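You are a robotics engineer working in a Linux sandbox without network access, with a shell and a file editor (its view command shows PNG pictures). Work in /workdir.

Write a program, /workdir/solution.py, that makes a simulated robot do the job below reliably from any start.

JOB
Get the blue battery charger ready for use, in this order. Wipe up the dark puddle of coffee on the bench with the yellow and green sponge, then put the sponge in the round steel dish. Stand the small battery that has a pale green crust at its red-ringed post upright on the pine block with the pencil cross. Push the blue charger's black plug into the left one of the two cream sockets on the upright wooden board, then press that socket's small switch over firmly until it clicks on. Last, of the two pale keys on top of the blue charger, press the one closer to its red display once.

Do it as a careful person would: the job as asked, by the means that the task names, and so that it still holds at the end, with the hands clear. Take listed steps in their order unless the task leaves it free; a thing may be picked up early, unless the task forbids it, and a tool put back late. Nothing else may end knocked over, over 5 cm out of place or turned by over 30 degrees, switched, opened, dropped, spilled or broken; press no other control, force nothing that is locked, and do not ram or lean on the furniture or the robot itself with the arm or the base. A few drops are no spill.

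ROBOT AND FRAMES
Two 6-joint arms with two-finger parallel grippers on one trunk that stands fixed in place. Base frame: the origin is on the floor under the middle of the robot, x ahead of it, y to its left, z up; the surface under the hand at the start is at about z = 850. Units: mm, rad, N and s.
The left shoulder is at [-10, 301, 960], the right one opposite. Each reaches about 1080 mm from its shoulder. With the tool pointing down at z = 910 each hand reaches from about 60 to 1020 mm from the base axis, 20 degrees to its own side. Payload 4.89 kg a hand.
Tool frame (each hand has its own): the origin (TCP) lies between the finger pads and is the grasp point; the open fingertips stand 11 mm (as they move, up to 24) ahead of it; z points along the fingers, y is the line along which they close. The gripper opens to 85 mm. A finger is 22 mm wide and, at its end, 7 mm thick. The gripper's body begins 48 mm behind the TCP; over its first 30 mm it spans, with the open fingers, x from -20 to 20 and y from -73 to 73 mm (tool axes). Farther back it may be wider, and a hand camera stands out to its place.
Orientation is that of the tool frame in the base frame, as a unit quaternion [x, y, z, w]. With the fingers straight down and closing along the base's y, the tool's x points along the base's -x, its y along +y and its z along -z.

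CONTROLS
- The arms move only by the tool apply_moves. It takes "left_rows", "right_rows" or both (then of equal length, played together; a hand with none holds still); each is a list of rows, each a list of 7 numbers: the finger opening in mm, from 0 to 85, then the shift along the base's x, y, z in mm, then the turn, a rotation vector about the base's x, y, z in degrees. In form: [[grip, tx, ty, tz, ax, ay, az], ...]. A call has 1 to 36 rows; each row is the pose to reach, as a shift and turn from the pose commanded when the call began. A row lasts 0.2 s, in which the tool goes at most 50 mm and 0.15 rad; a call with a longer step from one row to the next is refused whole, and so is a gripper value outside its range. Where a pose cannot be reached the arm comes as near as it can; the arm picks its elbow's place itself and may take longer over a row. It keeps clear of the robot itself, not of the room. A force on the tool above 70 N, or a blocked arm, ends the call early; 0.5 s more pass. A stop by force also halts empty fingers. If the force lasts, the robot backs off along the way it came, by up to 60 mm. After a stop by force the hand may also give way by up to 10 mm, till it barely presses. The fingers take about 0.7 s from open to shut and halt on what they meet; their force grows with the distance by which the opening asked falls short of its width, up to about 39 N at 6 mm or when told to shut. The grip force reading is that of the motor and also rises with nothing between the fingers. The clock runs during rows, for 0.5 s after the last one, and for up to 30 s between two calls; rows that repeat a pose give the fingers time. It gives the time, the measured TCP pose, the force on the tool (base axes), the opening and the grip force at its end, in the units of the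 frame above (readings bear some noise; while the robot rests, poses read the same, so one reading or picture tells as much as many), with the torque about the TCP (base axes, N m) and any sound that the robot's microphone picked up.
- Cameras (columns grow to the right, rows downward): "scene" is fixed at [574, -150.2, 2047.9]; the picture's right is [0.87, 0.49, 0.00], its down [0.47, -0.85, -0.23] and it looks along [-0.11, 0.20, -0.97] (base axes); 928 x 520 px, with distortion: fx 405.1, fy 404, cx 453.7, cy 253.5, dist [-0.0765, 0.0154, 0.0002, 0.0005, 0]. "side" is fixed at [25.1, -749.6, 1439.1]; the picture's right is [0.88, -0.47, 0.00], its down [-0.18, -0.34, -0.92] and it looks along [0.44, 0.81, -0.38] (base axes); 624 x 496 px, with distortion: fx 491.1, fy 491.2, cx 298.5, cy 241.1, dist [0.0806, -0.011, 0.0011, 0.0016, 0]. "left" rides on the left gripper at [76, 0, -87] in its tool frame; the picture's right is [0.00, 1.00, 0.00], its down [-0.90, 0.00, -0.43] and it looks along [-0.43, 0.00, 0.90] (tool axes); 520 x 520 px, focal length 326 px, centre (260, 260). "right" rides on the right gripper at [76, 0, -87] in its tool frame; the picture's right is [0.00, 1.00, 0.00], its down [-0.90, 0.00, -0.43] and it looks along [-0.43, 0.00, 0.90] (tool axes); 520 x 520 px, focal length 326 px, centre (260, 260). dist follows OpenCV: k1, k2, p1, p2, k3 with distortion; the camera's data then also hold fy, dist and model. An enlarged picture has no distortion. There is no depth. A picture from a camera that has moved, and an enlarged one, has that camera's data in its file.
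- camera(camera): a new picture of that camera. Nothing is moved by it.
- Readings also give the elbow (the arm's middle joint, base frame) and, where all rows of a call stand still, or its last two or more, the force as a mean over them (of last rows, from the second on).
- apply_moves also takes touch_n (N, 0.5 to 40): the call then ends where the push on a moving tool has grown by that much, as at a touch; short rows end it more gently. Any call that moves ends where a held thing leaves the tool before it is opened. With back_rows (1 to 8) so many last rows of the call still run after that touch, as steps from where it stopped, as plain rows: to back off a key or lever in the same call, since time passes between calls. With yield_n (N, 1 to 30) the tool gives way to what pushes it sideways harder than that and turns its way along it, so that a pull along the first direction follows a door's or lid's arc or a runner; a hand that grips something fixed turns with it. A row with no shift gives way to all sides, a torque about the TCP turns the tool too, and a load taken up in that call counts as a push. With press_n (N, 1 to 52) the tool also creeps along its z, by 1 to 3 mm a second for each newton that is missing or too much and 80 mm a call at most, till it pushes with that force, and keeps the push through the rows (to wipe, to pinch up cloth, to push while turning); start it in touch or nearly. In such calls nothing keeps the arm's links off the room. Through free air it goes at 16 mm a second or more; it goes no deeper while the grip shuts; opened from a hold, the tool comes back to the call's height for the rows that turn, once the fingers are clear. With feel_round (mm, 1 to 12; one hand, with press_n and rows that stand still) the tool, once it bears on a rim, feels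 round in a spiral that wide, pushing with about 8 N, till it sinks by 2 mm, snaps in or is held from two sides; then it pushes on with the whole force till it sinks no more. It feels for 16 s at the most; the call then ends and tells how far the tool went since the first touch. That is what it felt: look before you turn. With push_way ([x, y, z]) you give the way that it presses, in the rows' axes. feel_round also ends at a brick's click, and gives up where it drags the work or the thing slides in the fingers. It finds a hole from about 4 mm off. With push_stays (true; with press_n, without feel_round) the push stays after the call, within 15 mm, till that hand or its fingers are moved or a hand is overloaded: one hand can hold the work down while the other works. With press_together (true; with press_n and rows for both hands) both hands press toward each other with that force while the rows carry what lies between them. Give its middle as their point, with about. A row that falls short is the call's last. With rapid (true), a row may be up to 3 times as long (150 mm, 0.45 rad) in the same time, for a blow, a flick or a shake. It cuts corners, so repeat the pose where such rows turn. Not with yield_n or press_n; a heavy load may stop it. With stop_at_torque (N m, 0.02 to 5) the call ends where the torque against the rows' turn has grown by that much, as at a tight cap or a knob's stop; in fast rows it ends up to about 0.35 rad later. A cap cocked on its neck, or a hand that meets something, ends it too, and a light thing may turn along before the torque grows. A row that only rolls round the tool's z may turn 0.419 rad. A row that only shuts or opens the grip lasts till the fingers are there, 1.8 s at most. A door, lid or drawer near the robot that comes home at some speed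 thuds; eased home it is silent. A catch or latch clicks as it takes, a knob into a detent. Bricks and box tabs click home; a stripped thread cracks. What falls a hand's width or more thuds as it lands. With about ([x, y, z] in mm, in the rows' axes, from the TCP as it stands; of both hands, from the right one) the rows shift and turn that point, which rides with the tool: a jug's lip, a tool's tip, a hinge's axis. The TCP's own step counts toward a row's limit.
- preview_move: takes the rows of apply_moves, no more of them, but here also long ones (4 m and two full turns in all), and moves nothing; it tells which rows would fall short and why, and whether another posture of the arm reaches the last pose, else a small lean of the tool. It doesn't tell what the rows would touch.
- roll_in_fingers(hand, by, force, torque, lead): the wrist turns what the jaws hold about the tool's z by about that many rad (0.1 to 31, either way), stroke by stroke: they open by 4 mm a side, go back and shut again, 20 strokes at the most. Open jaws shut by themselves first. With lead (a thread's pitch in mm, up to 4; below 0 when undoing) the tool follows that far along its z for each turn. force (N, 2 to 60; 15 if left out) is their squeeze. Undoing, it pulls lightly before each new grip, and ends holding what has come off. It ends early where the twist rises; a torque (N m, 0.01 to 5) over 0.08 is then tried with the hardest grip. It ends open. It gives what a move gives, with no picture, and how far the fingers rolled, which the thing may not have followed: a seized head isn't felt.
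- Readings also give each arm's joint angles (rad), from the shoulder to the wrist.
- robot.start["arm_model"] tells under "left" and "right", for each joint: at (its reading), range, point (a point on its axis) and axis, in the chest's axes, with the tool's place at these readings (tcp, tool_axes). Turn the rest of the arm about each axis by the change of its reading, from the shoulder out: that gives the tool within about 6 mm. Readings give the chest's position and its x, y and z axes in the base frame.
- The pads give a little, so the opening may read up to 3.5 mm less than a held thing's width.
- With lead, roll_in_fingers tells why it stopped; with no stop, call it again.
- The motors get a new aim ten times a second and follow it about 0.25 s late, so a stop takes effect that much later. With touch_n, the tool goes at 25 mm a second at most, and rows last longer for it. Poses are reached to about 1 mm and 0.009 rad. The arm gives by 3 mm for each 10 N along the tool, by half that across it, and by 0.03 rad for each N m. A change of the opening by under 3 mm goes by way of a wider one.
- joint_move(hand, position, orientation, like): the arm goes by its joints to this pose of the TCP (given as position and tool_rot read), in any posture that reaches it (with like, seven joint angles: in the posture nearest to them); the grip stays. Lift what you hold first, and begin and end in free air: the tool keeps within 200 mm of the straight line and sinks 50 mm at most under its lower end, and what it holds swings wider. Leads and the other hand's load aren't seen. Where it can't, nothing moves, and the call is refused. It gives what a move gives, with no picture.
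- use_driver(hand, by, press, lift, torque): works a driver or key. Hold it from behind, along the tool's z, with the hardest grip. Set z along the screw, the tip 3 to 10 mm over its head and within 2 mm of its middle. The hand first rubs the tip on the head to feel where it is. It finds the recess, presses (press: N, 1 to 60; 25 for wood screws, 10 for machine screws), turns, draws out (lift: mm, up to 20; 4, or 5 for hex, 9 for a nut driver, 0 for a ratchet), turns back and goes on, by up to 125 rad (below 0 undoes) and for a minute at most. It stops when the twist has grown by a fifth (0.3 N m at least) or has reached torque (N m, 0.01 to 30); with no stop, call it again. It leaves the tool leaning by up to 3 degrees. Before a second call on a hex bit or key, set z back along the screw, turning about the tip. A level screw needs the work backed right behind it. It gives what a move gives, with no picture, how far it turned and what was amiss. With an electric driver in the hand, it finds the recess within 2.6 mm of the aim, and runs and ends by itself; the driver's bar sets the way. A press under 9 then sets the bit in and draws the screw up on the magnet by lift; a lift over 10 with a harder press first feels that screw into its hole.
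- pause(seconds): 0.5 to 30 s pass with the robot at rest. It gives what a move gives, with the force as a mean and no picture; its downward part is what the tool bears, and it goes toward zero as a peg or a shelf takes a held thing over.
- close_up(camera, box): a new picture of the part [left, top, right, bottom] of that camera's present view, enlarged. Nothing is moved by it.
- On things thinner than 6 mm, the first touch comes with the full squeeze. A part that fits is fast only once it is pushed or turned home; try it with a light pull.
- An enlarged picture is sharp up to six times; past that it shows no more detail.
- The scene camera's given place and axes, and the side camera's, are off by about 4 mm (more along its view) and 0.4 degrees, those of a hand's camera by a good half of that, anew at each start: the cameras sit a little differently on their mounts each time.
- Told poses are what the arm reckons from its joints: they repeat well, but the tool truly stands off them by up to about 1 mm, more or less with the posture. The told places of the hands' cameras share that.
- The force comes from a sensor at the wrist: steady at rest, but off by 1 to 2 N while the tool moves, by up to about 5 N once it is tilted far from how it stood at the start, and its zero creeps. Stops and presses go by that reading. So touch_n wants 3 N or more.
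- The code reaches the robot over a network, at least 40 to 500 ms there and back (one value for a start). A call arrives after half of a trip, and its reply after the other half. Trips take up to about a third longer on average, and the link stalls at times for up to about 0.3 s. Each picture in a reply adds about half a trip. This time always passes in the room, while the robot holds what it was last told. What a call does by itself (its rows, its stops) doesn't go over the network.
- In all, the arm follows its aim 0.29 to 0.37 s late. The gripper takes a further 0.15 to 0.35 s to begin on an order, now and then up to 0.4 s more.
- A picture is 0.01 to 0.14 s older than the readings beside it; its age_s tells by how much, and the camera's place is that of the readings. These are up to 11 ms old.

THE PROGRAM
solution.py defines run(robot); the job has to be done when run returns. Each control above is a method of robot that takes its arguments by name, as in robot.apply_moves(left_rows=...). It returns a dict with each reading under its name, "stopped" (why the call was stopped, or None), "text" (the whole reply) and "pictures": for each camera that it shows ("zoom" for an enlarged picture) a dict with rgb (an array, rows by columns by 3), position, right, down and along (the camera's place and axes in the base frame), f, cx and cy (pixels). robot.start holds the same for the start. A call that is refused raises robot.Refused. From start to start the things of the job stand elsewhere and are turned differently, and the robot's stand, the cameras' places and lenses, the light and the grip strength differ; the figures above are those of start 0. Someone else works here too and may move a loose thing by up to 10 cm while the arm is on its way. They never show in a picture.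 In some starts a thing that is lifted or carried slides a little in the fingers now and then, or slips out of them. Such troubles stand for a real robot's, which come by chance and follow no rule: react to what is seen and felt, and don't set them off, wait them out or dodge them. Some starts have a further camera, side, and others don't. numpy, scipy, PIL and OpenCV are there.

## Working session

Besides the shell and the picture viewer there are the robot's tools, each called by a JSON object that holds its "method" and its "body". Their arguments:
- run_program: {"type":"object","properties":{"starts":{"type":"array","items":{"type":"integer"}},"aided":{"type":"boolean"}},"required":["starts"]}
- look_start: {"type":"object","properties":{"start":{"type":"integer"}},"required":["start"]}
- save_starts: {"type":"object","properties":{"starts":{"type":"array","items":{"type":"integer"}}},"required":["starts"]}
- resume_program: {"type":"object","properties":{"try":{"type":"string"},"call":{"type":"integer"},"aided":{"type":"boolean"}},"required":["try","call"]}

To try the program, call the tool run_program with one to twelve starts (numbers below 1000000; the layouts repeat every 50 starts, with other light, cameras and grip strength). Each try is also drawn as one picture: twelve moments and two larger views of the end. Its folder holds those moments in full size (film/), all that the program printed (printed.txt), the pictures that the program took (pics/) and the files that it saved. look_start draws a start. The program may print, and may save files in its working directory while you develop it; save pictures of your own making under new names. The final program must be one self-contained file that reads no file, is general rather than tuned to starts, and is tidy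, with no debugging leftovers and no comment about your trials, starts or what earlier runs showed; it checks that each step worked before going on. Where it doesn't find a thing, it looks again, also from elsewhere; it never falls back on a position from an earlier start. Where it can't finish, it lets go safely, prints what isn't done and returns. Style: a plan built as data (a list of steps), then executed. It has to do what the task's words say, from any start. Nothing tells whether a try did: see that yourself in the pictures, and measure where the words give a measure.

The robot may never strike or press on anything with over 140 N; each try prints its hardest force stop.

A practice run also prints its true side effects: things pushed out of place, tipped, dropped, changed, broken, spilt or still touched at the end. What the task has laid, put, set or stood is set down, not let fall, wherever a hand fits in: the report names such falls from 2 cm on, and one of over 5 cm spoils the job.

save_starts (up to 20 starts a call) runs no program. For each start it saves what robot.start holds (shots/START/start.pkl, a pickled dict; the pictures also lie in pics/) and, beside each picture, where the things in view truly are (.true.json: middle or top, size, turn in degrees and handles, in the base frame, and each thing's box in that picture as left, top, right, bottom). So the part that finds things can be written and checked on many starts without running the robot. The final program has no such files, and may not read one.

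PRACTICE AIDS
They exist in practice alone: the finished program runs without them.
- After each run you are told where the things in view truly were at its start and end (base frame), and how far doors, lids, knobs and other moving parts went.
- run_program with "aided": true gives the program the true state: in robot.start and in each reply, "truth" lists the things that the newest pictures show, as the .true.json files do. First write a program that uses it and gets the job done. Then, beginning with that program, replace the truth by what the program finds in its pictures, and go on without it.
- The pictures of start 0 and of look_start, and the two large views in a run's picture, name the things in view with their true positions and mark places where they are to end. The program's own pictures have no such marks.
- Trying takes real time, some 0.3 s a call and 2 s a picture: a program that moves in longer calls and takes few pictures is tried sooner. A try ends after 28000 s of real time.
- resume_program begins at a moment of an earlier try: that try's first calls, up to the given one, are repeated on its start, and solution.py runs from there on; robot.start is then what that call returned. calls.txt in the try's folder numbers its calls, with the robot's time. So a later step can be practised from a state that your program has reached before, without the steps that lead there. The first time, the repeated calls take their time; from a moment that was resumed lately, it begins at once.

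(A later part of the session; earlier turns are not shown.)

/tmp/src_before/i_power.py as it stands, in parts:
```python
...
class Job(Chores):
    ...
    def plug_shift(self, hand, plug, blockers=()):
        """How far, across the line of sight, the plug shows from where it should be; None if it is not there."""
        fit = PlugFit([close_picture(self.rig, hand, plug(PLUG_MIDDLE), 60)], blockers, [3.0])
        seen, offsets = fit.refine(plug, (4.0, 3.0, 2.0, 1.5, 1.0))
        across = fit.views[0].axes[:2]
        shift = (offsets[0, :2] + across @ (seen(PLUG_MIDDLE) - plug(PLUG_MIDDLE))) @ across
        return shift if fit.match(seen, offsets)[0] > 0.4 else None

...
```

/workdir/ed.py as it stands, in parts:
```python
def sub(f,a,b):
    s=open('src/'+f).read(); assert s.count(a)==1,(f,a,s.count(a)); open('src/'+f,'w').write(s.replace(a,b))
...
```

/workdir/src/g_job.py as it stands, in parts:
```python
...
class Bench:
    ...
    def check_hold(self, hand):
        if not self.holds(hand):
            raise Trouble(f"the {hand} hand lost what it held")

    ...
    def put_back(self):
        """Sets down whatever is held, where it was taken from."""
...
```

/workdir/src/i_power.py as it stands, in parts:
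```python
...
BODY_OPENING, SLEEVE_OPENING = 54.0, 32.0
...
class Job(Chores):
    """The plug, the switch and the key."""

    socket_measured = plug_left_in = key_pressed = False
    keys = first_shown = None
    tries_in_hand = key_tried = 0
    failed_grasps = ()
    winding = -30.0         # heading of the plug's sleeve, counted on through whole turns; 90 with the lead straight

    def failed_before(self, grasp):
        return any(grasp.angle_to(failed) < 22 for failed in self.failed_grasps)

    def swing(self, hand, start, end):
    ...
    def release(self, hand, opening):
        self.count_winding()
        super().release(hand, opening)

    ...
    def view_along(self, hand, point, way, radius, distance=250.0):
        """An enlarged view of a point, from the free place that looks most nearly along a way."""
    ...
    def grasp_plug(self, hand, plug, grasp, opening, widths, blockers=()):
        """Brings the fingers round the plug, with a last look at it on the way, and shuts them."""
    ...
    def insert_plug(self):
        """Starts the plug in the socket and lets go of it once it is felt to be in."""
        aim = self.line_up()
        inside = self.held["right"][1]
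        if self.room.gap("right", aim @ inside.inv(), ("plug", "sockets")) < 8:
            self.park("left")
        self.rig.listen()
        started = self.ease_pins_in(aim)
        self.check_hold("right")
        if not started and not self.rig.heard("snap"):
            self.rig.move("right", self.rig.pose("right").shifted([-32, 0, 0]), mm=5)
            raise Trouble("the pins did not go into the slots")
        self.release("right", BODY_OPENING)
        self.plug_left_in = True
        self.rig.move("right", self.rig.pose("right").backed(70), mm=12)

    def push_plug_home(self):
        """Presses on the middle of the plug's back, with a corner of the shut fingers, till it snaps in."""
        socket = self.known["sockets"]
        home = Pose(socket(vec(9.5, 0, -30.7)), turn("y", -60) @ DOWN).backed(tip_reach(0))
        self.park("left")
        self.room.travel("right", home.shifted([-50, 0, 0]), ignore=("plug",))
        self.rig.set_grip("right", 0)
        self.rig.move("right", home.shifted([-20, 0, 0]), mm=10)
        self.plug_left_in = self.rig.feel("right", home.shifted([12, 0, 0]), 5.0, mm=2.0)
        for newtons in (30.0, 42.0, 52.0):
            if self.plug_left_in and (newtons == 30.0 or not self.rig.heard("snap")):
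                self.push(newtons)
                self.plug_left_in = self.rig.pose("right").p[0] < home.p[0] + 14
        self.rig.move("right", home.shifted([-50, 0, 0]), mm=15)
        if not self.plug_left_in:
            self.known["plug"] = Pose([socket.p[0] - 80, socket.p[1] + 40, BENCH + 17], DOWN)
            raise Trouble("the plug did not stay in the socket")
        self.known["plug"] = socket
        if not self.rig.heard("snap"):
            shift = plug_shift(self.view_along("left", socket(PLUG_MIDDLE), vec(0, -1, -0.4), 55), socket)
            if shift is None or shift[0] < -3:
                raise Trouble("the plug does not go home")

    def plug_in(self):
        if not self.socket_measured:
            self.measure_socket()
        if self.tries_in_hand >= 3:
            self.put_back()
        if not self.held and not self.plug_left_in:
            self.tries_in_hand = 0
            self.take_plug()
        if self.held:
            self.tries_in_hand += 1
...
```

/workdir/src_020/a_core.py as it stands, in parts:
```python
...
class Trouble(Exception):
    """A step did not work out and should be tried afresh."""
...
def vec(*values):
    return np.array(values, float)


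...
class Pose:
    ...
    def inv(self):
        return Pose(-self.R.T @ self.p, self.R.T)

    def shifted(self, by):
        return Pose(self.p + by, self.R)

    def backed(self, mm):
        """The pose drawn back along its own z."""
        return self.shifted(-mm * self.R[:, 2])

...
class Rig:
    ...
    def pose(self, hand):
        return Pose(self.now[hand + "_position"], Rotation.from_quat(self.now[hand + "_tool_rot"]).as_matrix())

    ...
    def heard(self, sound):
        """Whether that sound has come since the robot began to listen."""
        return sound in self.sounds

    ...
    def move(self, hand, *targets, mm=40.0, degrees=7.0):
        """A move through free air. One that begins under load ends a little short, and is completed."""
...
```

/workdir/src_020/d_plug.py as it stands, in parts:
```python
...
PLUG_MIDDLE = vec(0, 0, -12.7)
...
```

```bash
cd /workdir && cat src/h_steps.py
```

```text
# ---------------------------------------------------------------- the steps of the job

SPONGE_GRIP, SPONGE_DEPTH, BATTERY_DEPTH = 44.0, 1.0, 22.0
SPONGE_BALLS, BATTERY_BALLS = box_balls(Pose(), SPONGE_SIZE, 15.0), box_balls(Pose(), BATTERY_SIZE, 16.0)
POST_OFFSET, POST_WIDTH, POST_OPENING = 52.0, 16.0, 38.0
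CARRY = 49.0            # how high the underside of a carried thing rides above the bench


def rectangle_gap(points, frame, size):
    local = np.abs(frame.inv()(points)[:, :2]) - size[:2] / 2
    return float((np.linalg.norm(np.maximum(local, 0), axis=1) + np.minimum(local.max(1), 0)).min())


def block_shows_at(view, block):
    """Whether the edges of the block's top and of its foot lie where they are expected."""
    fits = [snap_box(view, block, BLOCK_SIZE, 0, by_foot) for by_foot in (True, False)]
    return np.mean([share * (apart(seen, block)[0] < 9 and apart(seen, block)[1] < 5) for seen, share in fits]) > 0.76


def trailed(top, end, shift):
    """Poses that the battery's top passes through when the post at one end is drawn along a shift."""
    post, tail, poses = top([end * POST_OFFSET, 0, 0]), top([-end * BATTERY_SIZE[0] / 2, 0, 0]), [top]
    for _ in range(4):
        post = post + shift / 4
        way = unit(post - tail)
        tail = post - way * (POST_OFFSET + BATTERY_SIZE[0] / 2)
        poses.append(flat_pose(post - way * POST_OFFSET, heading(way)))
    return poses


class Chores(Bench):
    """The coffee, the sponge and the battery."""

    block_doubted = None

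    def look_round(self):
        for hand in HANDS:
            if not self.calibrate(hand, self.rig.robot.start["pictures"][hand]):
                self.park(hand)
                self.calibrate(hand, self.rig.call("camera", camera=hand)["pictures"][hand])
        self.search(list(FINDERS))
        self.room.travel("right", pointing_down(self.known["sockets"].p + [-230, 120, 280]))
        for _, point in find_plugs(self.look("right"), (self.known["sockets"].p + [-150, 220, 0], (140, 220))):
            if self.room.things_gap(np.array([[*point, 0]])) > 8:
                self.known["plug"] = Pose(point - 9 * UP, DOWN)
                break

    def take_sponge(self):
        if "left" in self.held:
            return
        if not self.reach_round("left", "sponge", SPONGE_DEPTH, SPONGE_SIZE[1], (0, 12, -12, 24, -24)):
            raise NoRoom("there is no room for the fingers round the sponge")
        self.close_on("left", "sponge", SPONGE_GRIP, (30, 64), SPONGE_BALLS)
        self.rise("left", CARRY)
        self.measure_held_sponge()

    def measure_held_sponge(self):
        self.check_hold("left")
        inside = self.held["left"][1]
        slide = sponge_slide(picture(self.rig, "left"), self.rig.pose("left") @ inside)
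        if slide is not None and abs(slide) > 7:
            inside = inside @ Pose([slide, 0, 0])
            self.sits("left", inside, SPONGE_BALLS)
            if np.linalg.norm(inside.p) > 32:
                self.put_back()
                raise Trouble("the sponge is held too near its end")

    def sponge_at(self, point, yaw, above):
        return flat_pose([point[0], point[1], BENCH + SPONGE_SIZE[2] + above], yaw)

    def plan_wipe(self, wet, leads, bits):
        """Places of the sponge's middle, from a landing spot free of leads over all the wet and back; and its yaw."""
        options = []
        for way in range(0, 360, 30):
            frame = flat_pose([0, 0, BENCH], way)
            local = frame.inv()(wet)
            (near, right), (far, left) = local[:, :2].min(0), local[:, :2].max(0)
            spare = max(0.0, left - right + 24 - SPONGE_SIZE[0])
            lanes = (left + right) / 2 + np.linspace(-spare / 2, spare / 2, 1 + math.ceil(spare / 50))
            for order in (lanes, lanes[::-1]):
                for back in (0, 20, 40, 60, 85):
                    first = near - 5 - back
                    stops = [(x, lane) for lane in order for x in (first, far - 16, near - 5)]
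                    stops += [(x, lane) for lane in order[::-1] for x in (near - 5, far + 8, near - 5)][1:] + stops[:1]
                    path = frame(np.c_[stops, np.zeros(len(stops))])
                    spots = [flat_pose(point + SPONGE_SIZE[2] * UP, way + 90) for point in path]
                    room = min(min(self.room.things_gap(box_balls(spot, SPONGE_SIZE + [0, 14, 0], 15.0), ("plug",)),
                                   rectangle_gap(bits, spot, SPONGE_SIZE)) for spot in spots)
                    free = min(rectangle_gap(leads, spot, SPONGE_SIZE) for spot in (spots[0], spots[-1]))
                    merit = 3 * min(room, 12) + 3 * min(free, 22) - 0.1 * back - 0.03 * abs(wrap(way + 90, 180))
                    options.append((merit, path, way + 90))
        return max(options, key=lambda option: option[0])[1:]

    def wipe(self, wet, leads, bits):
        path, yaw = self.plan_wipe(wet, leads, bits)
        above = self.carrying("left", self.sponge_at(path[0], yaw, CARRY))
        self.make_way("left", above)
        self.room.travel("left", above, margin=2.0, mm=30)
        self.rig.move("left", above.shifted((14 - CARRY) * UP), mm=15)
        self.rig.feel("left", above.shifted((-CARRY - 8) * UP), 4.0, mm=3.0)
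        self.check_hold("left")
        begin = self.rig.pose("left")
        poses = self.rig.steps("left", [begin.shifted(point - path[0]) for point in path], 13, 5)
        for first in range(0, len(poses), 34):
            level = self.rig.pose("left").p[2] - begin.p[2]
            part = [pose.shifted(level * UP) for pose in poses[first:first + 34]]
            stopped = self.rig.play("left", part + part[-1:], press_n=6.0)
            if stopped or self.rig.pose("left").p[2] < BENCH + 24:
                break
        self.rise("left", CARRY + 2)
        self.check_hold("left")

    def still_wet(self):
        """Looks over the wiped part of the bench: the points that are still wet, and the leads seen there."""
        middle, wet, leads = (self.wet.min(0) + self.wet.max(0)) / 2, [np.zeros((0, 3))], []
        for offset in (-48, 48):
            self.room.travel_to_any("left", hovering(middle + [62 + offset, 0, 0], 165))
            view = self.look("left")
            chart = Chart(view, Pose(middle), 170, 1.0)
            was = np.zeros(chart.seen.shape, np.uint8)
            cv2.fillConvexPoly(was, cv2.convexHull(chart.pixel(self.wet).astype(np.int32)), 1)
            black = sum(blobs(chart, blackness(chart.rgb, chart.wood), 2.5, (150, 1e6)), np.zeros_like(was))
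            from_puddle, from_leads = (ndimage.distance_transform_edt(mask == 0) for mask in (was, black))
            marks = (wetness(chart) & (from_puddle < 4)) | (beads(chart) & (from_puddle < 55) & (from_leads > 15))
            for spot in blobs(chart, marks & (np.abs(chart.points[..., 0] - middle[0] - offset) < 55), 2.5, (20, 1e6)):
                if self.room.things_gap(np.array([[*chart.points[spot].mean(0)[:2], BENCH + 15, 0]])) > 18:
                    wet.append(chart.points[spot])
            leads.append(stray_things(view, middle, 190)[0])
        return np.vstack(wet), np.vstack(leads)

    def wipe_up_coffee(self):
        if self.wet is None:
            (_, puddle, self.wet), view = self.locate("left", "puddle", height=260)
            self.strays, self.to_wipe = stray_things(view, puddle.p, 190), self.wet
        self.take_sponge()
        for drops in (30, 60, 120, 200):
            self.wipe(self.to_wipe, *self.strays)
            wet, self.strays[0] = self.still_wet()
            if len(wet) < drops:
                return
            self.to_wipe = wet
        raise Trouble("coffee is left on the bench")

    def stow_sponge(self):
        if "left" not in self.held:
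            self.locate("left", "dish")
            self.take_sponge()
        else:
            self.measure_held_sponge()
        for _ in range(4):
            dish = self.known["dish"]
            here = self.rig.pose("left") @ self.held["left"][1]
            above = self.carrying("left", self.sponge_at(dish.p, heading(here.R[:, 0]), DISH_FLOOR + CARRY - 1))
            self.room.travel("left", above, ignore=("dish",), margin=2.0, mm=30)
            rim = fit_rim(self.look("left"), dish.p)
            if rim and rim[0] > 0.6 and apart(rim[1], dish)[0] < 9:
                break
            self.locate("left", "dish")
            if apart(self.known["dish"], dish)[0] < 8:
                self.room.travel("left", above, ignore=("dish",), margin=2.0, mm=30)
                break
        else:
            raise Trouble("the dish does not stay in its place")
        self.rig.feel("left", above.shifted((-CARRY - 6) * UP), 3.5, mm=3.0)
        self.check_hold("left")
        self.release("left", SPONGE_SIZE[1] + 13)
        self.rise("left", 150)
        self.rig.set_grip("left", OPEN)
        if not self.sponge_in_dish():
            raise Trouble("the sponge does not lie in the dish")

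    def sponge_in_dish(self):
        """Judges that from where the left hand is, above the dish."""
        view, last = self.look("left"), self.known["dish"]
        dish = fit_rim(view, last.p) or find_dish(view, (last.p, 150))
        if dish:
            self.known["dish"] = dish[1]
        sponge = find_sponge(view, (self.known["dish"].p, 150), BENCH + DISH_FLOOR)
        if sponge is None or apart(sponge[1], self.known["dish"])[0] > 20:
            return False
        self.known["sponge"] = sponge[1]
        return True

    def plan_drag(self):
        """A pinch on one of the battery's posts, and the shift that leaves the most room round the battery."""
        top, options = self.known["battery"], []
        gripped = np.vstack([BATTERY_BALLS, placed(Pose([0, 0, -BATTERY_DEPTH], DOWN), np.vstack([finger_balls(OPEN), HAND_BALLS]))])
        for end in (-1, 1):
            pinches = [Pose(top([end * POST_OFFSET, 0, 4.5 + 11 * math.sin(math.radians(lean))]),
                            turn("z", yaw) @ turn("y", way * lean) @ DOWN).backed(tip_reach(POST_WIDTH))
                       for lean in (0, 15, 30) for way in (-1, 1) for yaw in sorted(range(-150, 181, 30), key=abs)]
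            pinch = next((pinch for pinch in pinches if self.approach_gap("right", pinch, POST_OPENING, "battery") > 7), None)
            for way in range(0, 360, 15) if pinch else ():
                shift = 60 * turn("z", way)[:, 0]
                poses = trailed(top, end, shift)
                gaps = [self.room.things_gap(placed(pose, BATTERY_BALLS), ("battery",)) for pose in poses]
                if min(gaps) > min(gaps[0], 4) - 2 and self.room.way_gap("right", [pinch, pinch.shifted(shift)], ("battery", "arm"), POST_WIDTH) > 4:
                    room = self.room.things_gap(placed(poses[-1], gripped), ("battery",))
                    options.append((room + 0.3 * gaps[-1], len(options), pinch, shift))
        if not options:
            raise NoRoom("there is no room for the hand at the battery")
        return max(options)[2:]

    def drag_battery_clear(self):
        """Takes the battery by a post, eases that end off the bench and trails it away from what stands near."""
        pinch, shift = self.plan_drag()
        self.room.travel("right", pinch.backed(60))
        self.rig.set_grip("right", POST_OPENING)
        self.rig.feel("right", pinch, 6.0)
        if abs(self.rig.set_grip("right", 0) - POST_WIDTH) < 5:
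            here = self.rig.pose("right")
            self.rig.move("right", here.shifted(4 * UP), mm=2)
            self.rig.feel("right", here.shifted(4 * UP + shift), 20.0, mm=4.0)
            self.rig.move("right", self.rig.pose("right").shifted(-4 * UP), mm=2)
            self.known["battery"] = self.known["battery"].shifted((self.rig.pose("right").p - here.p) * [0.8, 0.8, 0])
        self.rig.set_grip("right", POST_OPENING)
        self.rig.move("right", self.rig.pose("right").backed(70), mm=20)

    def take_battery(self):
        """Lifts the battery by its middle; the torque on the wrist tells whether it hangs evenly."""
        if not self.reach_round("right", "battery", BATTERY_DEPTH, BATTERY_SIZE[1], (0, 6, -6)):
            self.drag_battery_clear()
            raise Trouble("the battery had to be moved clear first")
        empty = self.rig.wrench("right")
        self.close_on("right", "battery", 0, (58, 70), BATTERY_BALLS)
        self.rise("right", 20, pace=7.0)
        self.check_hold("right")
        load, inside = self.rig.wrench("right") - empty, self.held["right"][1]
        lever = self.rig.pose("right").R @ inside(-BATTERY_SIZE[2] / 2 * UP)
        off_centre = np.linalg.norm((load[3:] - np.cross(lever, load[:3]))[:2]) / max(-load[2], 8.0)
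        if off_centre > 16 or load[2] > -10:
            self.set_down("right")
            raise Trouble("the battery does not hang well in the fingers")
        top = self.rig.pose("right") @ inside
        self.rise("right", BENCH + CARRY - 3 + BATTERY_SIZE[2] - top.p[2], pace=10.0)

    def watch(self, hand, point, azimuths, slants, distance):
        """Brings a camera to a free place from which it sees the point."""
        poses = [camera_pose(point, azimuth, slant, distance + further)
                 for further in (0, 70) for slant in slants for azimuth in azimuths]
        self.room.travel_to_any(hand, poses, least=25.0)

    def carry_battery(self, above):
        """Carries the battery to a pose over the block, first lifting it beside the block by what it has slid down."""
        inside, pace = self.held["right"][1], {"ignore": ("block", "plug"), "margin": 4.0, "mm": 18, "degrees": 5}
        self.make_way("right", above)
        way = map(self.rig.arms["right"].between(self.rig.pose("right"), above), np.linspace(0, 1, 25)[1:])
        beside = [pose for pose in way if self.room.gap("right", pose, pace["ignore"]) > 4
                  and rectangle_gap((pose @ inside)(BATTERY_BALLS[:, :3]), self.known["block"], BLOCK_SIZE) > 34]
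        if beside:
            self.room.travel("right", beside[-1], **pace)
        sag = battery_sag(picture(self.rig, "right"), self.rig.pose("right") @ inside)
        self.check_hold("right")
        if sag > 3:
            self.sits("right", inside.backed(sag), BATTERY_BALLS)
            self.rise("right", sag, pace=10.0)
            above = above.shifted(sag * UP)
        self.room.travel("right", above, **pace)

    def stand_battery(self):
        if "right" not in self.held:
            self.park("left")
            if not self.block_covered():
                self.locate("right", "block")
            self.take_battery()
        self.check_hold("right")
        block, spare = self.known["block"], CARRY - 3 - BLOCK_SIZE[2]
        above = self.carrying("right", block.shifted((BATTERY_SIZE[2] + spare) * UP))
        self.carry_battery(above)
        hovering_at = self.rig.pose("right")
        side = -90 + wrap(heading(block.R[:, 1]) + 90, 180)
        self.watch("left", block.p, [side + d for d in (0, 25, -25, 50, -50, 75, -75)], (42, 34), 340)
        in_place = block_shows_at(self.look("left"), block)
        self.check_hold("right")
        if self.block_doubted is not None and max(apart(self.block_doubted, block)) < 5:
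            in_place = True
        if not (in_place and self.rig.feel("right", above.shifted((-spare - 9) * UP), 12.0, mm=2.0)):
            self.block_doubted = block
            self.rig.move("right", hovering_at, mm=10)
            self.put_back()
            raise Trouble("the block is no longer where it was")
        self.rig.play("right", [self.rig.pose("right").shifted(-k * UP) for k in (1, 2, 3, 4, 4)])
        self.check_hold("right")
        self.release("right", OPEN)
        self.rig.move("right", self.rig.pose("right").backed(90), mm=20)
        self.park("left")
        if not self.battery_on_block(16, 12):
            raise Trouble("the battery does not stand well on the block")

    def battery_on_block(self, mm, degrees):
        """Whether the battery stands upright on the block, no more than so far off its middle and its line."""
        (_, battery), _ = self.locate("right", "battery", height=190)
        distance, angle = apart(battery, self.known["block"])
        return battery.p[2] > self.known["block"].p[2] + BATTERY_SIZE[2] - 1 and distance < mm and angle < degrees

    def see_all_holds(self):
        """Looks whether the sponge and the battery are still where they were put, and puts back what is not."""
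        self.put_back()
        self.park("right")
        self.locate("left", "dish", height=160)
        if not self.sponge_in_dish():
            self.stow_sponge()
        self.park("left")
        if not self.battery_on_block(25, 20):
            self.stand_battery()
```

```bash
cd /workdir && grep -h "heard" runs/02[03]_*/log.txt | sed 's/.*heard: //' | cut -c1-40 | sort | uniq -c; grep -n "def heard" -A8 src/a_core.py; grep -n "def listen" -A5 src/a_core.py; for d in runs/02[03]_*; do echo "$(basename $d) $(grep -c 'push < push_plug_home' $d/log.txt) $(grep 'push < push_plug_home\|feel < push_plug_home' $d/log.txt | sed 's/.* r \[\([0-9.]*\),.* F\[\(-\?[0-9.]*\),.*/\1:\2/' | tr '\n' ' ') $(grep -A2 'view_along < push_plug_home' $d/log.txt | grep SHIFT| tr '\n' ' ')"; done
```

```text
      1 107 t255.1 r [579.8, -299.7, 987.8] F[-2
      1 109 t263.4 r [579.3, -198.9, 989.0] F[-2
      1 113 t269.0 r [607.3, -292.3, 1046.6] F[1
      1 114 t272.4 r [579.7, -250.3, 988.8] F[-3
      1 114 t275.9 r [606.7, -191.6, 1046.6] F[-
      1 116 t256.6 r [629.7, -250.3, 987.8] F[-3
      1 116 t264.8 r [607.0, -199.6, 1001.1] F[-
      1 120 t286.8 r [606.9, -242.1, 1046.5] F[-
      1 121 t268.2 r [657.0, -241.9, 1046.6] F[-
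      1 122 t263.9 r [579.7, -250.0, 987.6] F[-3
      1 123 t294.7 l [780.2, 222.9, 988.5] F[-0.
      1 124 t301.7 l [781.9, 325.3, 988.2] F[0.5
      1 125 t302.1 r [579.8, -198.7, 988.9] F[-3
      1 127 t288.6 r [579.4, -250.0, 987.7] F[-3
      1 127 t325.2 r [578.9, -198.9, 987.8] F[-2
      1 128 t277.2 r [606.3, -241.9, 1045.2] F[-
      1 129 t324.5 r [579.6, -249.9, 987.3] F[-2
      1 130 t299.4 r [608.2, -192.4, 1047.5] F[0
      1 130 t313.5 l [781.3, 274.1, 987.3] F[-0.
      1 131 t292.4 l [829.8, 273.4, 987.7] F[0.0
      1 131 t315.8 r [607.7, -192.2, 1048.2] F[-
      1 132 t339.3 r [605.6, -192.4, 1047.0] F[-
      1 133 t302.1 r [606.7, -242.1, 1046.3] F[-
      1 133 t309.4 r [579.9, -299.5, 987.8] F[-3
      1 134 t322.0 r [629.5, -250.4, 986.9] F[-2
      1 135 t338.7 r [606.5, -241.0, 1045.2] F[0
      1 138 t301.9 l [780.6, 274.3, 987.3] F[0.2
      1 138 t321.8 r [605.7, -292.4, 1046.1] F[-
      1 139 t320.9 r [628.8, -299.7, 985.8] F[-3
      1 140 t324.0 l [780.5, 323.5, 987.7] F[-0.
      1 140 t335.7 r [656.3, -242.2, 1046.2] F[0
      1 140 t336.0 r [605.9, -299.4, 1000.3] F[-
      1 141 t341.6 l [783.7, 324.1, 988.3] F[0.9
      1 142 t321.2 r [579.1, -200.1, 987.8] F[-2
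      1 142 t328.1 r [580.4, -250.4, 986.9] F[-3
      1 142 t368.6 l [781.1, 325.2, 988.0] F[0.2
      1 143 t327.2 l [780.9, 273.6, 988.5] F[-0.
      1 143 t367.8 r [628.8, -250.1, 987.8] F[-2
      1 145 t334.1 r [657.8, -292.1, 1046.8] F[0
      1 145 t364.7 l [780.1, 275.5, 988.2] F[0.2
      1 147 t333.4 r [606.2, -193.5, 1049.0] F[-
      1 147 t340.7 r [609.2, -241.0, 1045.4] F[0
      1 148 t345.2 r [579.5, -300.4, 988.3] F[-3
      1 148 t347.1 l [782.3, 225.6, 988.3] F[0.0
      1 148 t381.5 r [657.0, -242.4, 1046.5] F[1
      1 150 t361.9 l [831.2, 272.9, 991.1] F[1.2
      1 153 t339.8 r [579.6, -300.0, 987.5] F[-2
      1 153 t357.9 r [607.3, -291.9, 1046.9] F[1
      1 154 t373.8 r [605.5, -293.2, 1048.8] F[-
      1 155 t359.4 l [832.3, 222.7, 987.9] F[-1.
      1 157 t358.7 l [783.1, 324.8, 989.5] F[0.1
      1 157 t367.3 l [781.9, 274.8, 988.5] F[-0.
      1 158 t409.7 l [830.8, 272.9, 988.1] F[-0.
      1 159 t352.6 r [607.1, -291.4, 1047.6] F[1
      1 159 t362.6 r [579.7, -199.8, 985.2] F[-4
      1 163 t384.0 l [781.9, 224.3, 987.1] F[0.2
      1 164 t400.1 l [779.9, 225.8, 987.9] F[0.2
      1 165 t375.7 r [607.1, -192.1, 1046.4] F[-
      1 168 t407.1 r [580.1, -251.2, 989.2] F[-2
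      1 168 t408.6 r [580.1, -249.1, 987.6] F[-2
      1 169 t377.2 l [782.3, 224.3, 988.2] F[-0.
      1 173 t419.5 r [605.9, -243.4, 1047.4] F[-
      1 174 t421.9 r [607.4, -241.9, 1046.1] F[1
      1 175 t400.5 l [780.8, 322.9, 991.4] F[0.3
      1 178 t411.3 r [579.3, -251.4, 990.3] F[-2
      1 183 t445.5 l [782.1, 272.9, 988.0] F[0.6
      1 184 t424.1 r [605.3, -244.6, 1048.7] F[-
      1 184 t446.9 l [781.2, 275.6, 987.5] F[-0.
      1 194 t448.8 l [782.1, 275.3, 988.1] F[0.6
     23 click
      3 click | stopped in row 13 (right hand): 
     19 click | stopped in row 14 (right hand): 
      1 click | stopped in row 15 (right hand): 
205:    def heard(self, sound):
206-        """Whether that sound has come since the robot began to listen."""
207-        return sound in self.sounds
208-
209-    def rows(self, hand, poses):
210-        here = self.pose(hand)
211-        return [[float(self.grip[hand]), *map(float, pose.p - here.p),
212-                 *map(float, Rotation.from_matrix(pose.R @ here.R.T).as_rotvec(degrees=True))] for pose in poses]
213-
202:    def listen(self):
203-        self.sounds = ""
204-
205-    def heard(self, sound):
206-        """Whether that sound has come since the robot began to listen."""
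207-        return sound in self.sounds
020_start100 1 574.3:1.5 579.6:-29.3  
020_start105 1 578.5:0.4 580.2:-29.4  
020_start107 1 574.5:-2.7 579.3:-29.2  
020_start110 1 575.9:-1.3 579.9:-30.2  
020_start115 2 571.5:-2.6 574.5:-28.4 579.7:-41.4  
020_start170 1 574.2:-0.6 579.3:-29.5  
020_start177 1 574.7:1.6 579.6:-28.1  
020_start32 1 578.2:0.6 579.5:-28.9  
020_start33 1 623.6:0.6 628.8:-26.8  
020_start72 1 575.3:-2.8 579.7:-30.9  
020_start73 1 626.5:0.4 629.5:-29.3  
020_start88 1 574.6:-0.7 579.7:-32.0  
023_start101 1 576.3:4.3 579.8:-28.6  
023_start111 1 624.5:-0.9 629.7:-30.4  
023_start112 2 621.2:-0.9 623.3:-28.4 628.8:-39.3  
023_start113 1 575.3:-2.6 580.1:-28.8  
023_start117 1 575.4:-0.3 579.4:-30.9  
023_start118 1 574.4:-1.1 579.8:-31.1  
023_start119 0  
023_start120 1 576.7:1.1 580.1:-29.3  
023_start121 1 575.4:-0.1 579.5:-30.4  
023_start125 1 573.9:-2.5 578.9:-28.7  
023_start131 1 575.6:-0.4 580.4:-30.4  
023_start135 1 575.9:-2.6 579.1:-29.8  
```

```bash
cd /workdir && cat src/a_core.py | sed -n 1,260p
```

```text
import itertools
import math

import cv2
import numpy as np
from scipy import ndimage
from scipy.spatial.transform import Rotation

HANDS = ("left", "right")
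OTHER = {"left": "right", "right": "left"}
UP = np.array([0.0, 0.0, 1.0])
DOWN = np.diag([-1.0, 1.0, -1.0])            # tool with its fingers straight down
CAMERA_AT = np.array([76.0, 0.0, -87.0])     # hand camera, tool frame
CAMERA_AXES = np.array([[0.0, 1.0, 0.0], [-0.9027, 0.0, -0.4302], [-0.4302, 0.0, 0.9027]])
CAMERA_F, CAMERA_PX = 325.8, 520
OPEN = 85.0


class Trouble(Exception):
    """A step did not work out and should be tried afresh."""


class NoRoom(Trouble):
    """By what is known of the bench, a hand cannot get where it must."""


# ---------------------------------------------------------------- geometry

def vec(*values):
    return np.array(values, float)


def unit(v):
    return v / max(np.linalg.norm(v), 1e-9)


def turn(axis, degrees):
    """Rotation matrix about "x", "y" or "z"."""
    c, s = math.cos(math.radians(degrees)), math.sin(math.radians(degrees))
    return np.array({"x": [[1, 0, 0], [0, c, -s], [0, s, c]],
                     "y": [[c, 0, s], [0, 1, 0], [-s, 0, c]],
                     "z": [[c, -s, 0], [s, c, 0], [0, 0, 1]]}[axis], float)


def wrap(degrees, period=360.0):
    return (degrees + period / 2) % period - period / 2


def heading(v):
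    return math.degrees(math.atan2(v[1], v[0]))


def angle_between(a, b):
    return math.degrees(math.acos(np.clip(unit(a) @ unit(b), -1, 1)))


def ring(radius, count=48):
    angles = np.arange(count) * 2 * np.pi / count
    return radius * np.stack([np.cos(angles), np.sin(angles)], 1)


def corners(low, high):
    return np.array([[x, y, z] for x in (low[0], high[0]) for y in (low[1], high[1]) for z in (low[2], high[2])], float)


class Pose:
    """A frame: origin p (mm) and axes R."""

    def __init__(self, p=(0, 0, 0), R=None):
        self.p = np.array(p, float)
        self.R = np.eye(3) if R is None else np.array(R, float)

    def __matmul__(self, other):
        return Pose(self.p + self.R @ other.p, self.R @ other.R)

    def __call__(self, points):
        return np.asarray(points, float) @ self.R.T + self.p

    def inv(self):
        return Pose(-self.R.T @ self.p, self.R.T)

    def shifted(self, by):
        return Pose(self.p + by, self.R)

    def backed(self, mm):
        """The pose drawn back along its own z."""
        return self.shifted(-mm * self.R[:, 2])

    def nudged(self, delta):
        """The pose shifted (mm) and turned (rad) about its origin, in outer axes."""
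        return Pose(self.p + delta[:3], Rotation.from_rotvec(delta[3:6]).as_matrix() @ self.R)

    def angle_to(self, other):
        return math.degrees(math.acos(np.clip((np.trace(self.R.T @ other.R) - 1) / 2, -1, 1)))


def tip_reach(opening):
    """How far the fingertips stand ahead of the TCP at an opening."""
    return float(np.interp(opening, [0, 20, 40, 60, 75, 85], [24.0, 23.8, 22.2, 18.8, 14.7, 11.0]))


# ---------------------------------------------------------------- the arms

class Arm:
    """Closed-form kinematics of one arm in its elbow-up posture."""

    def __init__(self, start, hand):
        model = start["arm_model"][hand]
        point = np.array(model["point"]) + start["chest position"]
        tcp = np.array(model["tcp"]) + start["chest position"]
        across = np.array(model["axis"][1])
        self.side = 1.0 if hand == "right" else -1.0
        self.base = point[0]
        self.limits = np.degrees(np.delete(model["range"], 2, axis=0))
        self.upper = np.linalg.norm(np.cross(point[3] - point[1], across))
        self.fore = np.linalg.norm(np.cross(point[4] - point[3], across))
        self.offset = (point[5] - point[0]) @ across
        self.wrist = (tcp - point[5]) @ (-self.side * np.array(model["axis"][5]))
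        self.hand = (tcp - point[5]) @ np.array(model["tool_axes"])[2]

    def solve(self, pose):
        """Joint angles (degrees) and joint places for a tool pose; None if out of reach."""
        hub = pose.p - self.hand * pose.R[:, 2]
        radial = np.hypot(*(hub - self.base)[:2])
        if radial < abs(self.offset) + 20:
            return None
        swing = heading(hub - self.base) - math.degrees(math.asin(self.offset / radial))
        plane = turn("z", swing)
        m = plane.T @ pose.R @ DOWN
        pitch = math.degrees(math.atan2(m[0, 2], m[2, 2]))
        roll = -math.degrees(math.asin(np.clip(m[1, 2], -1, 1)))
        twist = math.degrees(math.atan2(m[1, 0], m[1, 1]))
        bend = hub - self.wrist * (plane @ turn("y", pitch))[:, 0]
        ahead, _, above = plane.T @ (bend - self.base)
        span = math.hypot(ahead, above)
        cosine = (span ** 2 - self.upper ** 2 - self.fore ** 2) / (2 * self.upper * self.fore)
        if abs(cosine) > 1:
            return None
        elbow = math.acos(cosine)
        lift = math.atan2(ahead, above) - math.atan2(self.fore * math.sin(elbow), self.upper + self.fore * cosine)
        joints = vec(self.side * swing, math.degrees(lift), math.degrees(elbow), math.degrees(lift + elbow) - pitch,
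                     90 - self.side * roll, -self.side * twist)
        knee = self.base + plane @ vec(self.upper * math.sin(lift), 0, self.upper * math.cos(lift))
        return {"joints": joints, "yaw": swing + twist, "elbow": knee, "hub": hub, "bend": bend,
                "forearm_end": bend - self.offset * plane[:, 1], "inward": self.side * plane[:, 1]}

    def reaches(self, pose, margin=4.0):
        """The solution if the pose is comfortably within the joints' ranges and does not fold the arm onto itself."""
        s = self.solve(pose)
        if s is None or not (15 < s["joints"][2] < 155 and 22 < s["joints"][4] < 143):
            return None
        inside = (s["joints"] > self.limits[:, 0] + margin) & (s["joints"] < self.limits[:, 1] - margin)
        return s if inside.all() else None

    def between(self, a, b):
        """Function from 0..1 to the poses of a straight move that turns the way the wrist allows."""
        parts = []
        for pose in (a, b):
            m = pose.R @ DOWN
            yaw = math.degrees(math.atan2(m[1, 0] - m[0, 1], m[0, 0] + m[1, 1]))
            s = self.solve(pose)
            if s is not None:
                yaw = s["yaw"] + wrap(yaw - s["yaw"])
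            parts.append(np.r_[pose.p, yaw, Rotation.from_matrix(m @ turn("z", -yaw)).as_rotvec()])
        if a.angle_to(b) < 8:
            parts[1][3] = parts[0][3] + wrap(parts[1][3] - parts[0][3])

        def at(t):
            x = parts[0] + t * (parts[1] - parts[0])
            return Pose(x[:3], Rotation.from_rotvec(x[4:]).as_matrix() @ turn("z", x[3]) @ DOWN)
        return at


class Rig:
    """The robot's controls, with the latest readings."""

    def __init__(self, robot):
        self.robot = robot
        self.now = robot.start
        self.arms = {hand: Arm(robot.start, hand) for hand in HANDS}
        self.grip = {hand: OPEN for hand in HANDS}
        self.camera_error = {hand: np.zeros(3) for hand in HANDS}
        self.sounds = ""

    def call(self, name, **arguments):
        reply = getattr(self.robot, name)(**arguments)
        if "left_position" in reply:
            self.now = reply
            self.sounds += str(reply.get("heard") or "")
        return reply

    def pose(self, hand):
        return Pose(self.now[hand + "_position"], Rotation.from_quat(self.now[hand + "_tool_rot"]).as_matrix())

    def opening(self, hand):
        return self.now[hand + "_opening"]

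    def wrench(self, hand):
        """Force (N) and torque (N mm) on the tool."""
        return np.r_[self.now[hand + "_contact_force"], 1000 * np.array(self.now[hand + "_wrist_torque"])]

    def listen(self):
        self.sounds = ""

    def heard(self, sound):
        """Whether that sound has come since the robot began to listen."""
        return sound in self.sounds

    def rows(self, hand, poses):
        here = self.pose(hand)
        return [[float(self.grip[hand]), *map(float, pose.p - here.p),
                 *map(float, Rotation.from_matrix(pose.R @ here.R.T).as_rotvec(degrees=True))] for pose in poses]

    def steps(self, hand, targets, mm, degrees):
        """Poses, one for each row, along straight moves through the targets."""
        poses, here = [], self.pose(hand)
        for target in targets:
            at = self.arms[hand].between(here, target)
            swept = sum(at(t / 8).angle_to(at((t + 1) / 8)) for t in range(8))
            count = max(1, math.ceil(np.linalg.norm(target.p - here.p) / mm), math.ceil(swept / degrees))
            marks = np.arange(1, count + 1) / count
            if count > 2:
                marks = np.r_[0.4 / count, marks[:-1], 1 - 0.3 / count, 1]
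            poses += [at(t) for t in marks]
            here = target
        return poses

    def play(self, hand, poses, **options):
        """Plays the poses as rows; returns why that was stopped, or None."""
        for first in range(0, len(poses), 36):
            stopped = self.call("apply_moves", **{hand + "_rows": self.rows(hand, poses[first:first + 36])}, **options)["stopped"]
            if stopped:
                return stopped
        return None

    def move(self, hand, *targets, mm=40.0, degrees=7.0):
        """A move through free air. One that begins under load ends a little short, and is completed."""
        for way in (targets, targets[-1:]):
            stopped = self.play(hand, self.steps(hand, way, mm, degrees) + [way[-1]])
            if stopped:
                raise Trouble(f"the {hand} hand was stopped on its way: {stopped}")
            if np.linalg.norm(self.pose(hand).p - way[-1].p) < 10 and self.pose(hand).angle_to(way[-1]) < 4:
                return
        raise Trouble(f"the {hand} hand fell short of its aim")

    def feel(self, hand, target, newtons, mm=4.0):
        """A slow move that ends at a touch; tells whether there was one."""
        return self.play(hand, self.steps(hand, [target], mm, 2.0), touch_n=newtons) is not None

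    def set_grip(self, hand, opening):
        self.grip[hand] = float(np.clip(opening, 0, OPEN))
        self.play(hand, [self.pose(hand)] * 3)
        return self.opening(hand)
```

```bash
cd /workdir && cat ed.py resume.py build.sh && sed -n 1,200p dev.py
```

```text
def sub(f,a,b):
    s=open('src/'+f).read(); assert s.count(a)==1,(f,a,s.count(a)); open('src/'+f,'w').write(s.replace(a,b))
def between(f,a,b,new):
    s=open('src/'+f).read(); i=s.index(a); j=s.index(b,i); open('src/'+f,'w').write(s[:i]+new+s[j:])
# usage: resume.py RUNDIR:TAG[:nth] ... [extra.py] : builds solution.py to resume at those states
import sys,pickle,base64,subprocess,re
R=[]
for a in sys.argv[1:]:
    if a.endswith('.py'): continue
    run,tag,*n=a.split(':'); S=pickle.load(open(f'runs/{run}/states.pkl','rb')); c,(tag,blob)=[(c,v) for c,v in S.items() if v[0]==tag][int(n[0]) if n else 0]
    t=float(re.search(rf'STATE {tag} call {c} t (\S+)',open(f'runs/{run}/log.txt').read()).group(1))
    R.append((tag,base64.b64encode(blob).decode(),c,t)); print(run,tag,'call',c,t)
open('/tmp/res.py','w').write(f'RESUMES={R!r}\n')
subprocess.run(['./build.sh','dev.py','/tmp/res.py']+[a for a in sys.argv[1:] if a.endswith('.py')])
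#!/bin/bash
# usage: build.sh [extra dev files]
cd /workdir; cat src/[a-z]_*.py "$@" > solution.py; python3 -m py_compile solution.py && wc -l solution.py


import pickle, time, sys, traceback, base64
CALLS=[0]; NPIC=[0]; REC={}; VERBOSE=True
_call=Rig.call
def call(self,name,**k):
    r=_call(self,name,**k); CALLS[0]+=1
    who=' < '.join(f.name for f in traceback.extract_stack()[-2:1:-1] if f.name not in('call','play','attempt','run','<module>','_attempt','<listcomp>','g','move','travel'))[:70]
    if r.get('pictures'):
        cam=list(r['pictures'])[0]; p=dict(r['pictures'][cam]); p['jpg']=cv2.imencode('.png',p.pop('rgb'))[1]
        p['cam']=k['camera']; p['err']=self.camera_error.get(k['camera']); p['who']=who
        p['tool']={h:(self.pose(h).p,self.pose(h).R,self.opening(h)) for h in HANDS}; p['truth']=r.get('truth'); REC[CALLS[0]]=p
        LOG.write(f"{CALLS[0]} pic {k['camera']} {who}\n")
    else:
        h='left' if 'left_rows' in k else 'right'
        ex={a:b for a,b in r.items() if not a.startswith(('left','right','chest')) and a not in('t','text','stopped','truth','pictures') and b}
        opt={a:b for a,b in k.items() if not a.endswith('_rows') or a=='back_rows'}
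        LOG.write(f"{CALLS[0]} t{r['t']} {h[0]} {r[h+'_position']} F{r[h+'_contact_force']} T{r[h+'_wrist_torque']} o{r[h+'_opening']}/{r[h+'_finger_force']} {opt or ''} {who} {'STOP '+r['stopped'][:110] if r['stopped'] else ''} {str(ex)[:300] if ex else ''}\n")
        if 'feel_round' in k or 'back_rows' in k or k.get('touch_n',0)>20: LOG.write('   TEXT '+' | '.join(l for l in r['text'].split('\n') if not l.startswith(('left','right','chest')))[:900]+'\n')
    LOG.flush()
    return r
Rig.call=call
def note(*a): LOG.write('   # '+' '.join(str(np.round(x,2)) if isinstance(x,(float,np.ndarray,np.floating)) else str(x) for x in a)+'\n'); LOG.flush()
_best=PlugFit.best
def best(self,g,keep=4):
    p,s=_best(self,g,keep); note('fit',float(s),self.match(p,self.offsets),p.p,'z',p.R[:,2],'x',p.R[:,0],'vs first guess',p.angle_to(g[0]),p.p-g[0].p,'off',np.abs(self.offsets).max(1))
    REC['fit%d'%CALLS[0]]={'p':p.p,'R':p.R,'off':self.offsets,'blk':self.blockers,'at':[v.at for v in self.views]}
    return p,s
PlugFit.best=best
_print=print
def print(*a): _print(*a); note(*a)
_attempt=attempt
def freeze(o):
    if isinstance(o,Pose): return ('POSE',o.p,o.R)
    if isinstance(o,dict): return {k:freeze(v) for k,v in o.items()}
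    if isinstance(o,(list,tuple)): return type(o)(freeze(v) for v in o)
    return o
def thaw(o):
    if isinstance(o,tuple) and len(o)==3 and isinstance(o[0],str) and o[0]=='POSE': return Pose(o[1],o[2])
    if isinstance(o,dict): return {k:thaw(v) for k,v in o.items()}
    if isinstance(o,(list,tuple)): return type(o)(thaw(v) for v in o)
    return o
STATES={}
def dump(job,tag):
    STATES[CALLS[0]]=(tag,pickle.dumps({'job':freeze({k:v for k,v in job.__dict__.items() if k not in('rig','room')}),'t':job.rig.now['t'],'grip':dict(job.rig.grip),'err':job.rig.camera_error,'arms':{h:a.__dict__ for h,a in job.rig.arms.items()}}))
    pickle.dump(STATES,open('states.pkl','wb')); note('STATE',tag,'call',CALLS[0],'t',job.rig.now['t'])
for _n in('take_plug','hand_over','insert_plug'):
    def _w(f,n):
        def g(self,*a,**k): dump(self,n); return f(self,*a,**k)
        return g
    setattr(Job,_n,_w(getattr(Job,_n),_n))
def attempt(job,step):
    dump(job,step['do'])
    try: ok=_attempt(job,step)
    finally: pickle.dump(REC,open('data.pkl','wb'))
    if step['do']=='look_round': note({k:v.p.round().tolist() for k,v in job.known.items()},job.rig.camera_error)
    return ok
def _noted(f,n):
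    def g(*a,**k):
        r=f(*a,**k); note(n,r.p if isinstance(r,Pose) else r); return r
    return g
battery_sag=_noted(battery_sag,'SAG'); plug_shift=_noted(plug_shift,'SHIFT'); sponge_slide=_noted(sponge_slide,'SLIDE')
Job.ease_pins_in=_noted(Job.ease_pins_in,'DEPTH'); Job.slots_by_plug=_noted(Job.slots_by_plug,'AIM')
RESUMES=None
_run=run
def run(robot):
    global LOG, Job
    LOG=open('log.txt','w')
    if RESUMES:
        RESUME=min(RESUMES,key=lambda r:abs(r[3]-robot.start['t']))
        st=pickle.loads(base64.b64decode(RESUME[1])); CALLS[0]=RESUME[2]
        def arm_init(self,start,hand): self.__dict__.update(st['arms'][hand])
        Arm.__init__=arm_init
        init=Job.__init__
        def job_init(self,robot):
            init(self,robot); d=thaw(st['job']); self.known.update(d.pop('known')); self.load.update(d.pop('load')); self.__dict__.update(d)
            self.rig.grip=st['grip']; self.rig.camera_error=st['err']
        Job.__init__=job_init
        names=[s['do'] for s in PLAN]; del PLAN[:names.index(RESUME[0] if RESUME[0] in names else 'plug_in')]
    _run(robot)
_cw=Job.count_winding
def count_winding(self): _cw(self); note('WINDING',float(self.winding)) if 'plug' in self.known and self.socket_measured else None
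Job.count_winding=count_winding
```

```bash
cd /workdir && cat src/f_room.py
```

```text
# ---------------------------------------------------------------- keeping clear

REST = {"left": Pose([360, 440, 1260], DOWN), "right": Pose([340, -420, 1260], DOWN)}
CLUTTER = 40.0          # height kept free above the bench for all but the fingers
HAND_BALLS = np.array([(0, y, -64, 21) for y in (-52, -26, 0, 26, 52)] + [(0, y, -88, 36) for y in (-10, 10)]
                      + [(0, 0, z, 40) for z in (-120, -150, -180, -210)] + [(0, 0, -242, 50), (0, 0, -275, 48)]
                      + [(-40, 0, -103, 26), (55, 0, -108, 16), (83, 0, -100, 23)], float)


def finger_balls(opening):
    """The fingers as balls (x, y, z, radius) in the tool frame."""
    tip, half = tip_reach(opening), opening / 2
    return np.array([ball for side in (-1, 1) for ball in
                     [(x, side * (half + 4 + lean), tip - back, 5 + lean) for x in (-6, 6)
                      for back, lean in ((5, 0), (15, 1), (26, 2), (37, 3))]
                     + [(0, side * (0.7 * half + 26), tip - 55, 15)]], float)


def placed(pose, balls):
    return np.c_[pose(balls[:, :3]), balls[:, 3]]


def box_balls(frame, size, radius):
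    """Balls that fill a box hanging below its top face."""
    spans = [np.linspace(radius, extent - radius, max(1, math.ceil(extent / radius / 1.5))) for extent in size]
    points = np.stack(np.meshgrid(*spans), -1).reshape(-1, 3) - size * [0.5, 0.5, 1]
    return np.c_[frame(points), np.full(len(points), radius)]


def link_balls(solution):
    chain = [solution[name] for name in ("hub", "bend", "forearm_end", "elbow")]
    return np.array([(*(a + t * (b - a)), 50) for a, b, count in zip(chain, chain[1:], (2, 2, 7))
                     for t in np.arange(1, count + 1) / count])


def ball_gap(a, b):
    return float((np.linalg.norm(a[:, None, :3] - b[None, :, :3], axis=2) - a[:, None, 3] - b[None, :, 3]).min())


def box_gaps(balls, frame, low, high):
    local = frame.inv()(balls[:, :3])
    outside = np.maximum(np.array(low) - local, local - np.array(high))
    return np.linalg.norm(np.maximum(outside, 0), axis=1) + np.minimum(outside.max(1), 0) - balls[:, 3]


def top_box(size):
    return -size * [0.5, 0.5, 1], size * [0.5, 0.5, 0]


# Boxes (low corner, high corner) that each thing fills, in its own frame.
SOLIDS = {
    "sponge": [top_box(SPONGE_SIZE)],
    "block": [top_box(BLOCK_SIZE)],
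    "battery": [top_box(BATTERY_SIZE), ((-70, -16, 0), (70, 16, 17))],
    "dish": [((-a, -b, -DISH_HEIGHT), (a, b, 0)) for a, b in ((74, 30), (57, 57), (30, 74))],
    "plug": [((-20, -20, -27), (33, 20, 17))],
    "charger": [((-125, -125, -92), (95, 125, -2))],
    "sockets": [((-92, -170, 34), (140, 70, 70)),           # the board
                ((-30, -130, 0), (30, 30, 36)),             # the round bosses
                ((-76, -138, 6), (-28, 38, 36)),            # the switch boxes
                ((-52, -112, -18), (-43, 14, 6)),           # the levers
                ((36, -340, -166), (140, -168, -76)),       # what stands to the right of them, low in front
                ((20, -320, -152), (36, -184, -96)),
                ((20, -400, -10), (140, -170, 60)),         # and farther back
                ((35, 70, 20), (140, 400, 300)),            # the leads to the left of them
                ((-600, -900, 300), (140, 1400, 600))],     # the back wall
}


class Room:
    """What is known of the things on the bench, and ways past them."""

    def __init__(self, rig):
        self.rig = rig
        self.known, self.stand = {}, {}
        self.load = {hand: None for hand in HANDS}       # (name, balls in the tool frame)

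    def body(self, hand, pose, opening=None):
        """The fingers, and the rest of hand and arm, as balls; None where the arm cannot take the pose."""
        solution = self.rig.arms[hand].reaches(pose)
        if solution is None:
            return None
        fingers = placed(pose, finger_balls(self.rig.opening(hand) if opening is None else opening))
        return fingers, np.vstack([placed(pose, HAND_BALLS), link_balls(solution)])

    def arm_balls(self, hand):
        """The whole arm as it stands."""
        if self.stand.get(hand, (None,))[0] is not self.rig.now:
            pose = self.rig.pose(hand)
            solution = self.rig.arms[hand].solve(pose)
            parts = [placed(pose, finger_balls(self.rig.opening(hand))), placed(pose, HAND_BALLS)]
            self.stand[hand] = (self.rig.now, np.vstack(parts + ([link_balls(solution)] if solution else [])))
        return self.stand[hand][1]

    def things_gap(self, balls, ignore=()):
        held = [load[0] for load in self.load.values() if load]
        return min([999.0] + [box_gaps(balls, self.known[name], *box).min() for name in self.known
                              if name not in ignore and name not in held for box in SOLIDS.get(name, ())])

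    def gap(self, hand, pose, ignore=(), opening=None):
        """How far (mm) the arm in that pose stays from everything; very negative if it cannot get there."""
        body = self.body(hand, pose, opening)
        if body is None:
            return -999.0
        fingers, rest = body
        balls = np.vstack([fingers, rest] + ([placed(pose, self.load[hand][1])] if self.load[hand] else []))
        gaps = [self.things_gap(balls, ignore), (balls[:, 2] - balls[:, 3]).min() - BENCH + 6,
                (rest[:, 2] - rest[:, 3]).min() - BENCH - CLUTTER + 10]
        if "arm" not in ignore:
            gaps.append(ball_gap(np.vstack([fingers, rest]), self.arm_balls(OTHER[hand])) - 5)
        return float(min(gaps))

    def way_gap(self, hand, poses, ignore=(), opening=None):
        """The least gap along straight moves through the poses."""
        least, arm = 999.0, self.rig.arms[hand]
        for a, b in zip(poses, poses[1:]):
            at = arm.between(a, b)
            swept = sum(at(t / 4).angle_to(at((t + 1) / 4)) for t in range(4))
            count, before = 2 + int(np.linalg.norm(b.p - a.p) / 20 + swept / 7), None
            for t in np.linspace(0, 1, count):
                solution = arm.solve(at(t))
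                if solution is None or (before is not None and np.abs(solution["joints"] - before).max() > 45):
                    return -999.0
                before, least = solution["joints"], min(least, self.gap(hand, at(t), ignore, opening))
        return least

    def way(self, hand, here, target, ignore=(), margin=14.0):
        """Poses through which the hand gets from here to the target untouched, or None."""
        ends = min(self.gap(hand, here, ignore), self.gap(hand, target, ignore))
        if self.gap(hand, target, ignore) < -3:
            return None
        need, top = min(margin, ends - 1.5), max(here.p[2], target.p[2])
        ways = [[]]
        for height in (top, top + 50, top + 120, top + 200):
            a, b = (Pose([*pose.p[:2], height], pose.R) for pose in (here, target))
            ways += [[a, b], [a, Pose(a.p, b.R), b], [a, Pose(b.p, a.R), b]]
        for home in (REST[hand], Pose([400, REST[hand].p[1] / 2, 1180], DOWN)):
            ways += [[home], [here.shifted(80 * UP), home, target.shifted(80 * UP)],
                     [here.backed(80), home, target.backed(80)]]
        for via in ways:
            if self.way_gap(hand, [here, *via, target], ignore) >= need:
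                poses = [here, *via, target]
                return [b for a, b in zip(poses, poses[1:])
                        if b is target or np.linalg.norm(b.p - a.p) > 1 or a.angle_to(b) > 1]
        return None

    def travel(self, hand, target, ignore=(), margin=14.0, **pace):
        way = self.way(hand, self.rig.pose(hand), target, ignore, margin)
        if way is None:
            raise NoRoom(f"the {hand} hand has no clear way")
        self.rig.move(hand, *way, **pace)

    def travel_to_any(self, hand, targets, least=12.0, margin=14.0, **pace):
        """Goes to the first of the poses that is free and can be got to; returns it."""
        for target in targets:
            if self.gap(hand, target) >= least:
                way = self.way(hand, self.rig.pose(hand), target, margin=margin)
                if way is not None:
                    self.rig.move(hand, *way, **pace)
                    return target
        raise NoRoom(f"the {hand} hand has no room")

    def in_sight(self, pose, point, ignore=()):
        """Whether a hand in that pose has a free line from its camera to the point."""
        line = point + np.linspace(0.08, 1, 24)[:, None] * (pose(CAMERA_AT) - point)
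        return self.things_gap(np.c_[line, np.full(24, 22.0)], ignore) > 0
```

```bash
cd /workdir && python - <<'E'
from ed import *
sub('i_power.py','''        self.release("right", BODY_OPENING)
        self.plug_left_in = True
''','''        self.release("right", BODY_OPENING)
        self.plug_left_in, self.last_grasp = True, inside.inv()
''')
sub('i_power.py','''        if not self.rig.heard("snap"):
            shift = plug_shift(self.view_along("left", socket(PLUG_MIDDLE), vec(0, -1, -0.4), 55), socket)
            if shift is None or shift[0] < -3:
                raise Trouble("the plug does not go home")
''','''        if not self.rig.heard("snap"):
            self.pull_plug_out()
            raise Trouble("the plug stuck short of home and had to be drawn out")

    def pull_plug_out(self):
        """Draws the plug out of the socket and lays it down, so that its lead falls anew."""
        place = self.taken_from["plug"]
        self.grasp_plug("right", self.known["sockets"].backed(3), self.last_grasp, BODY_OPENING, (31, 39))
        self.taken_from["plug"] = place
        self.rig.move("right", self.rig.pose("right").shifted([-45, 0, 0]), mm=4)
        self.check_hold("right")
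        self.plug_left_in = False
        self.put_back()
''')
sub('i_power.py','keys = first_shown = None','keys = first_shown = last_grasp = None')
E
python resume.py 024_start119:insert_plug
```

```text
2420 solution.py
024_start119 insert_plug call 195 478.6
```

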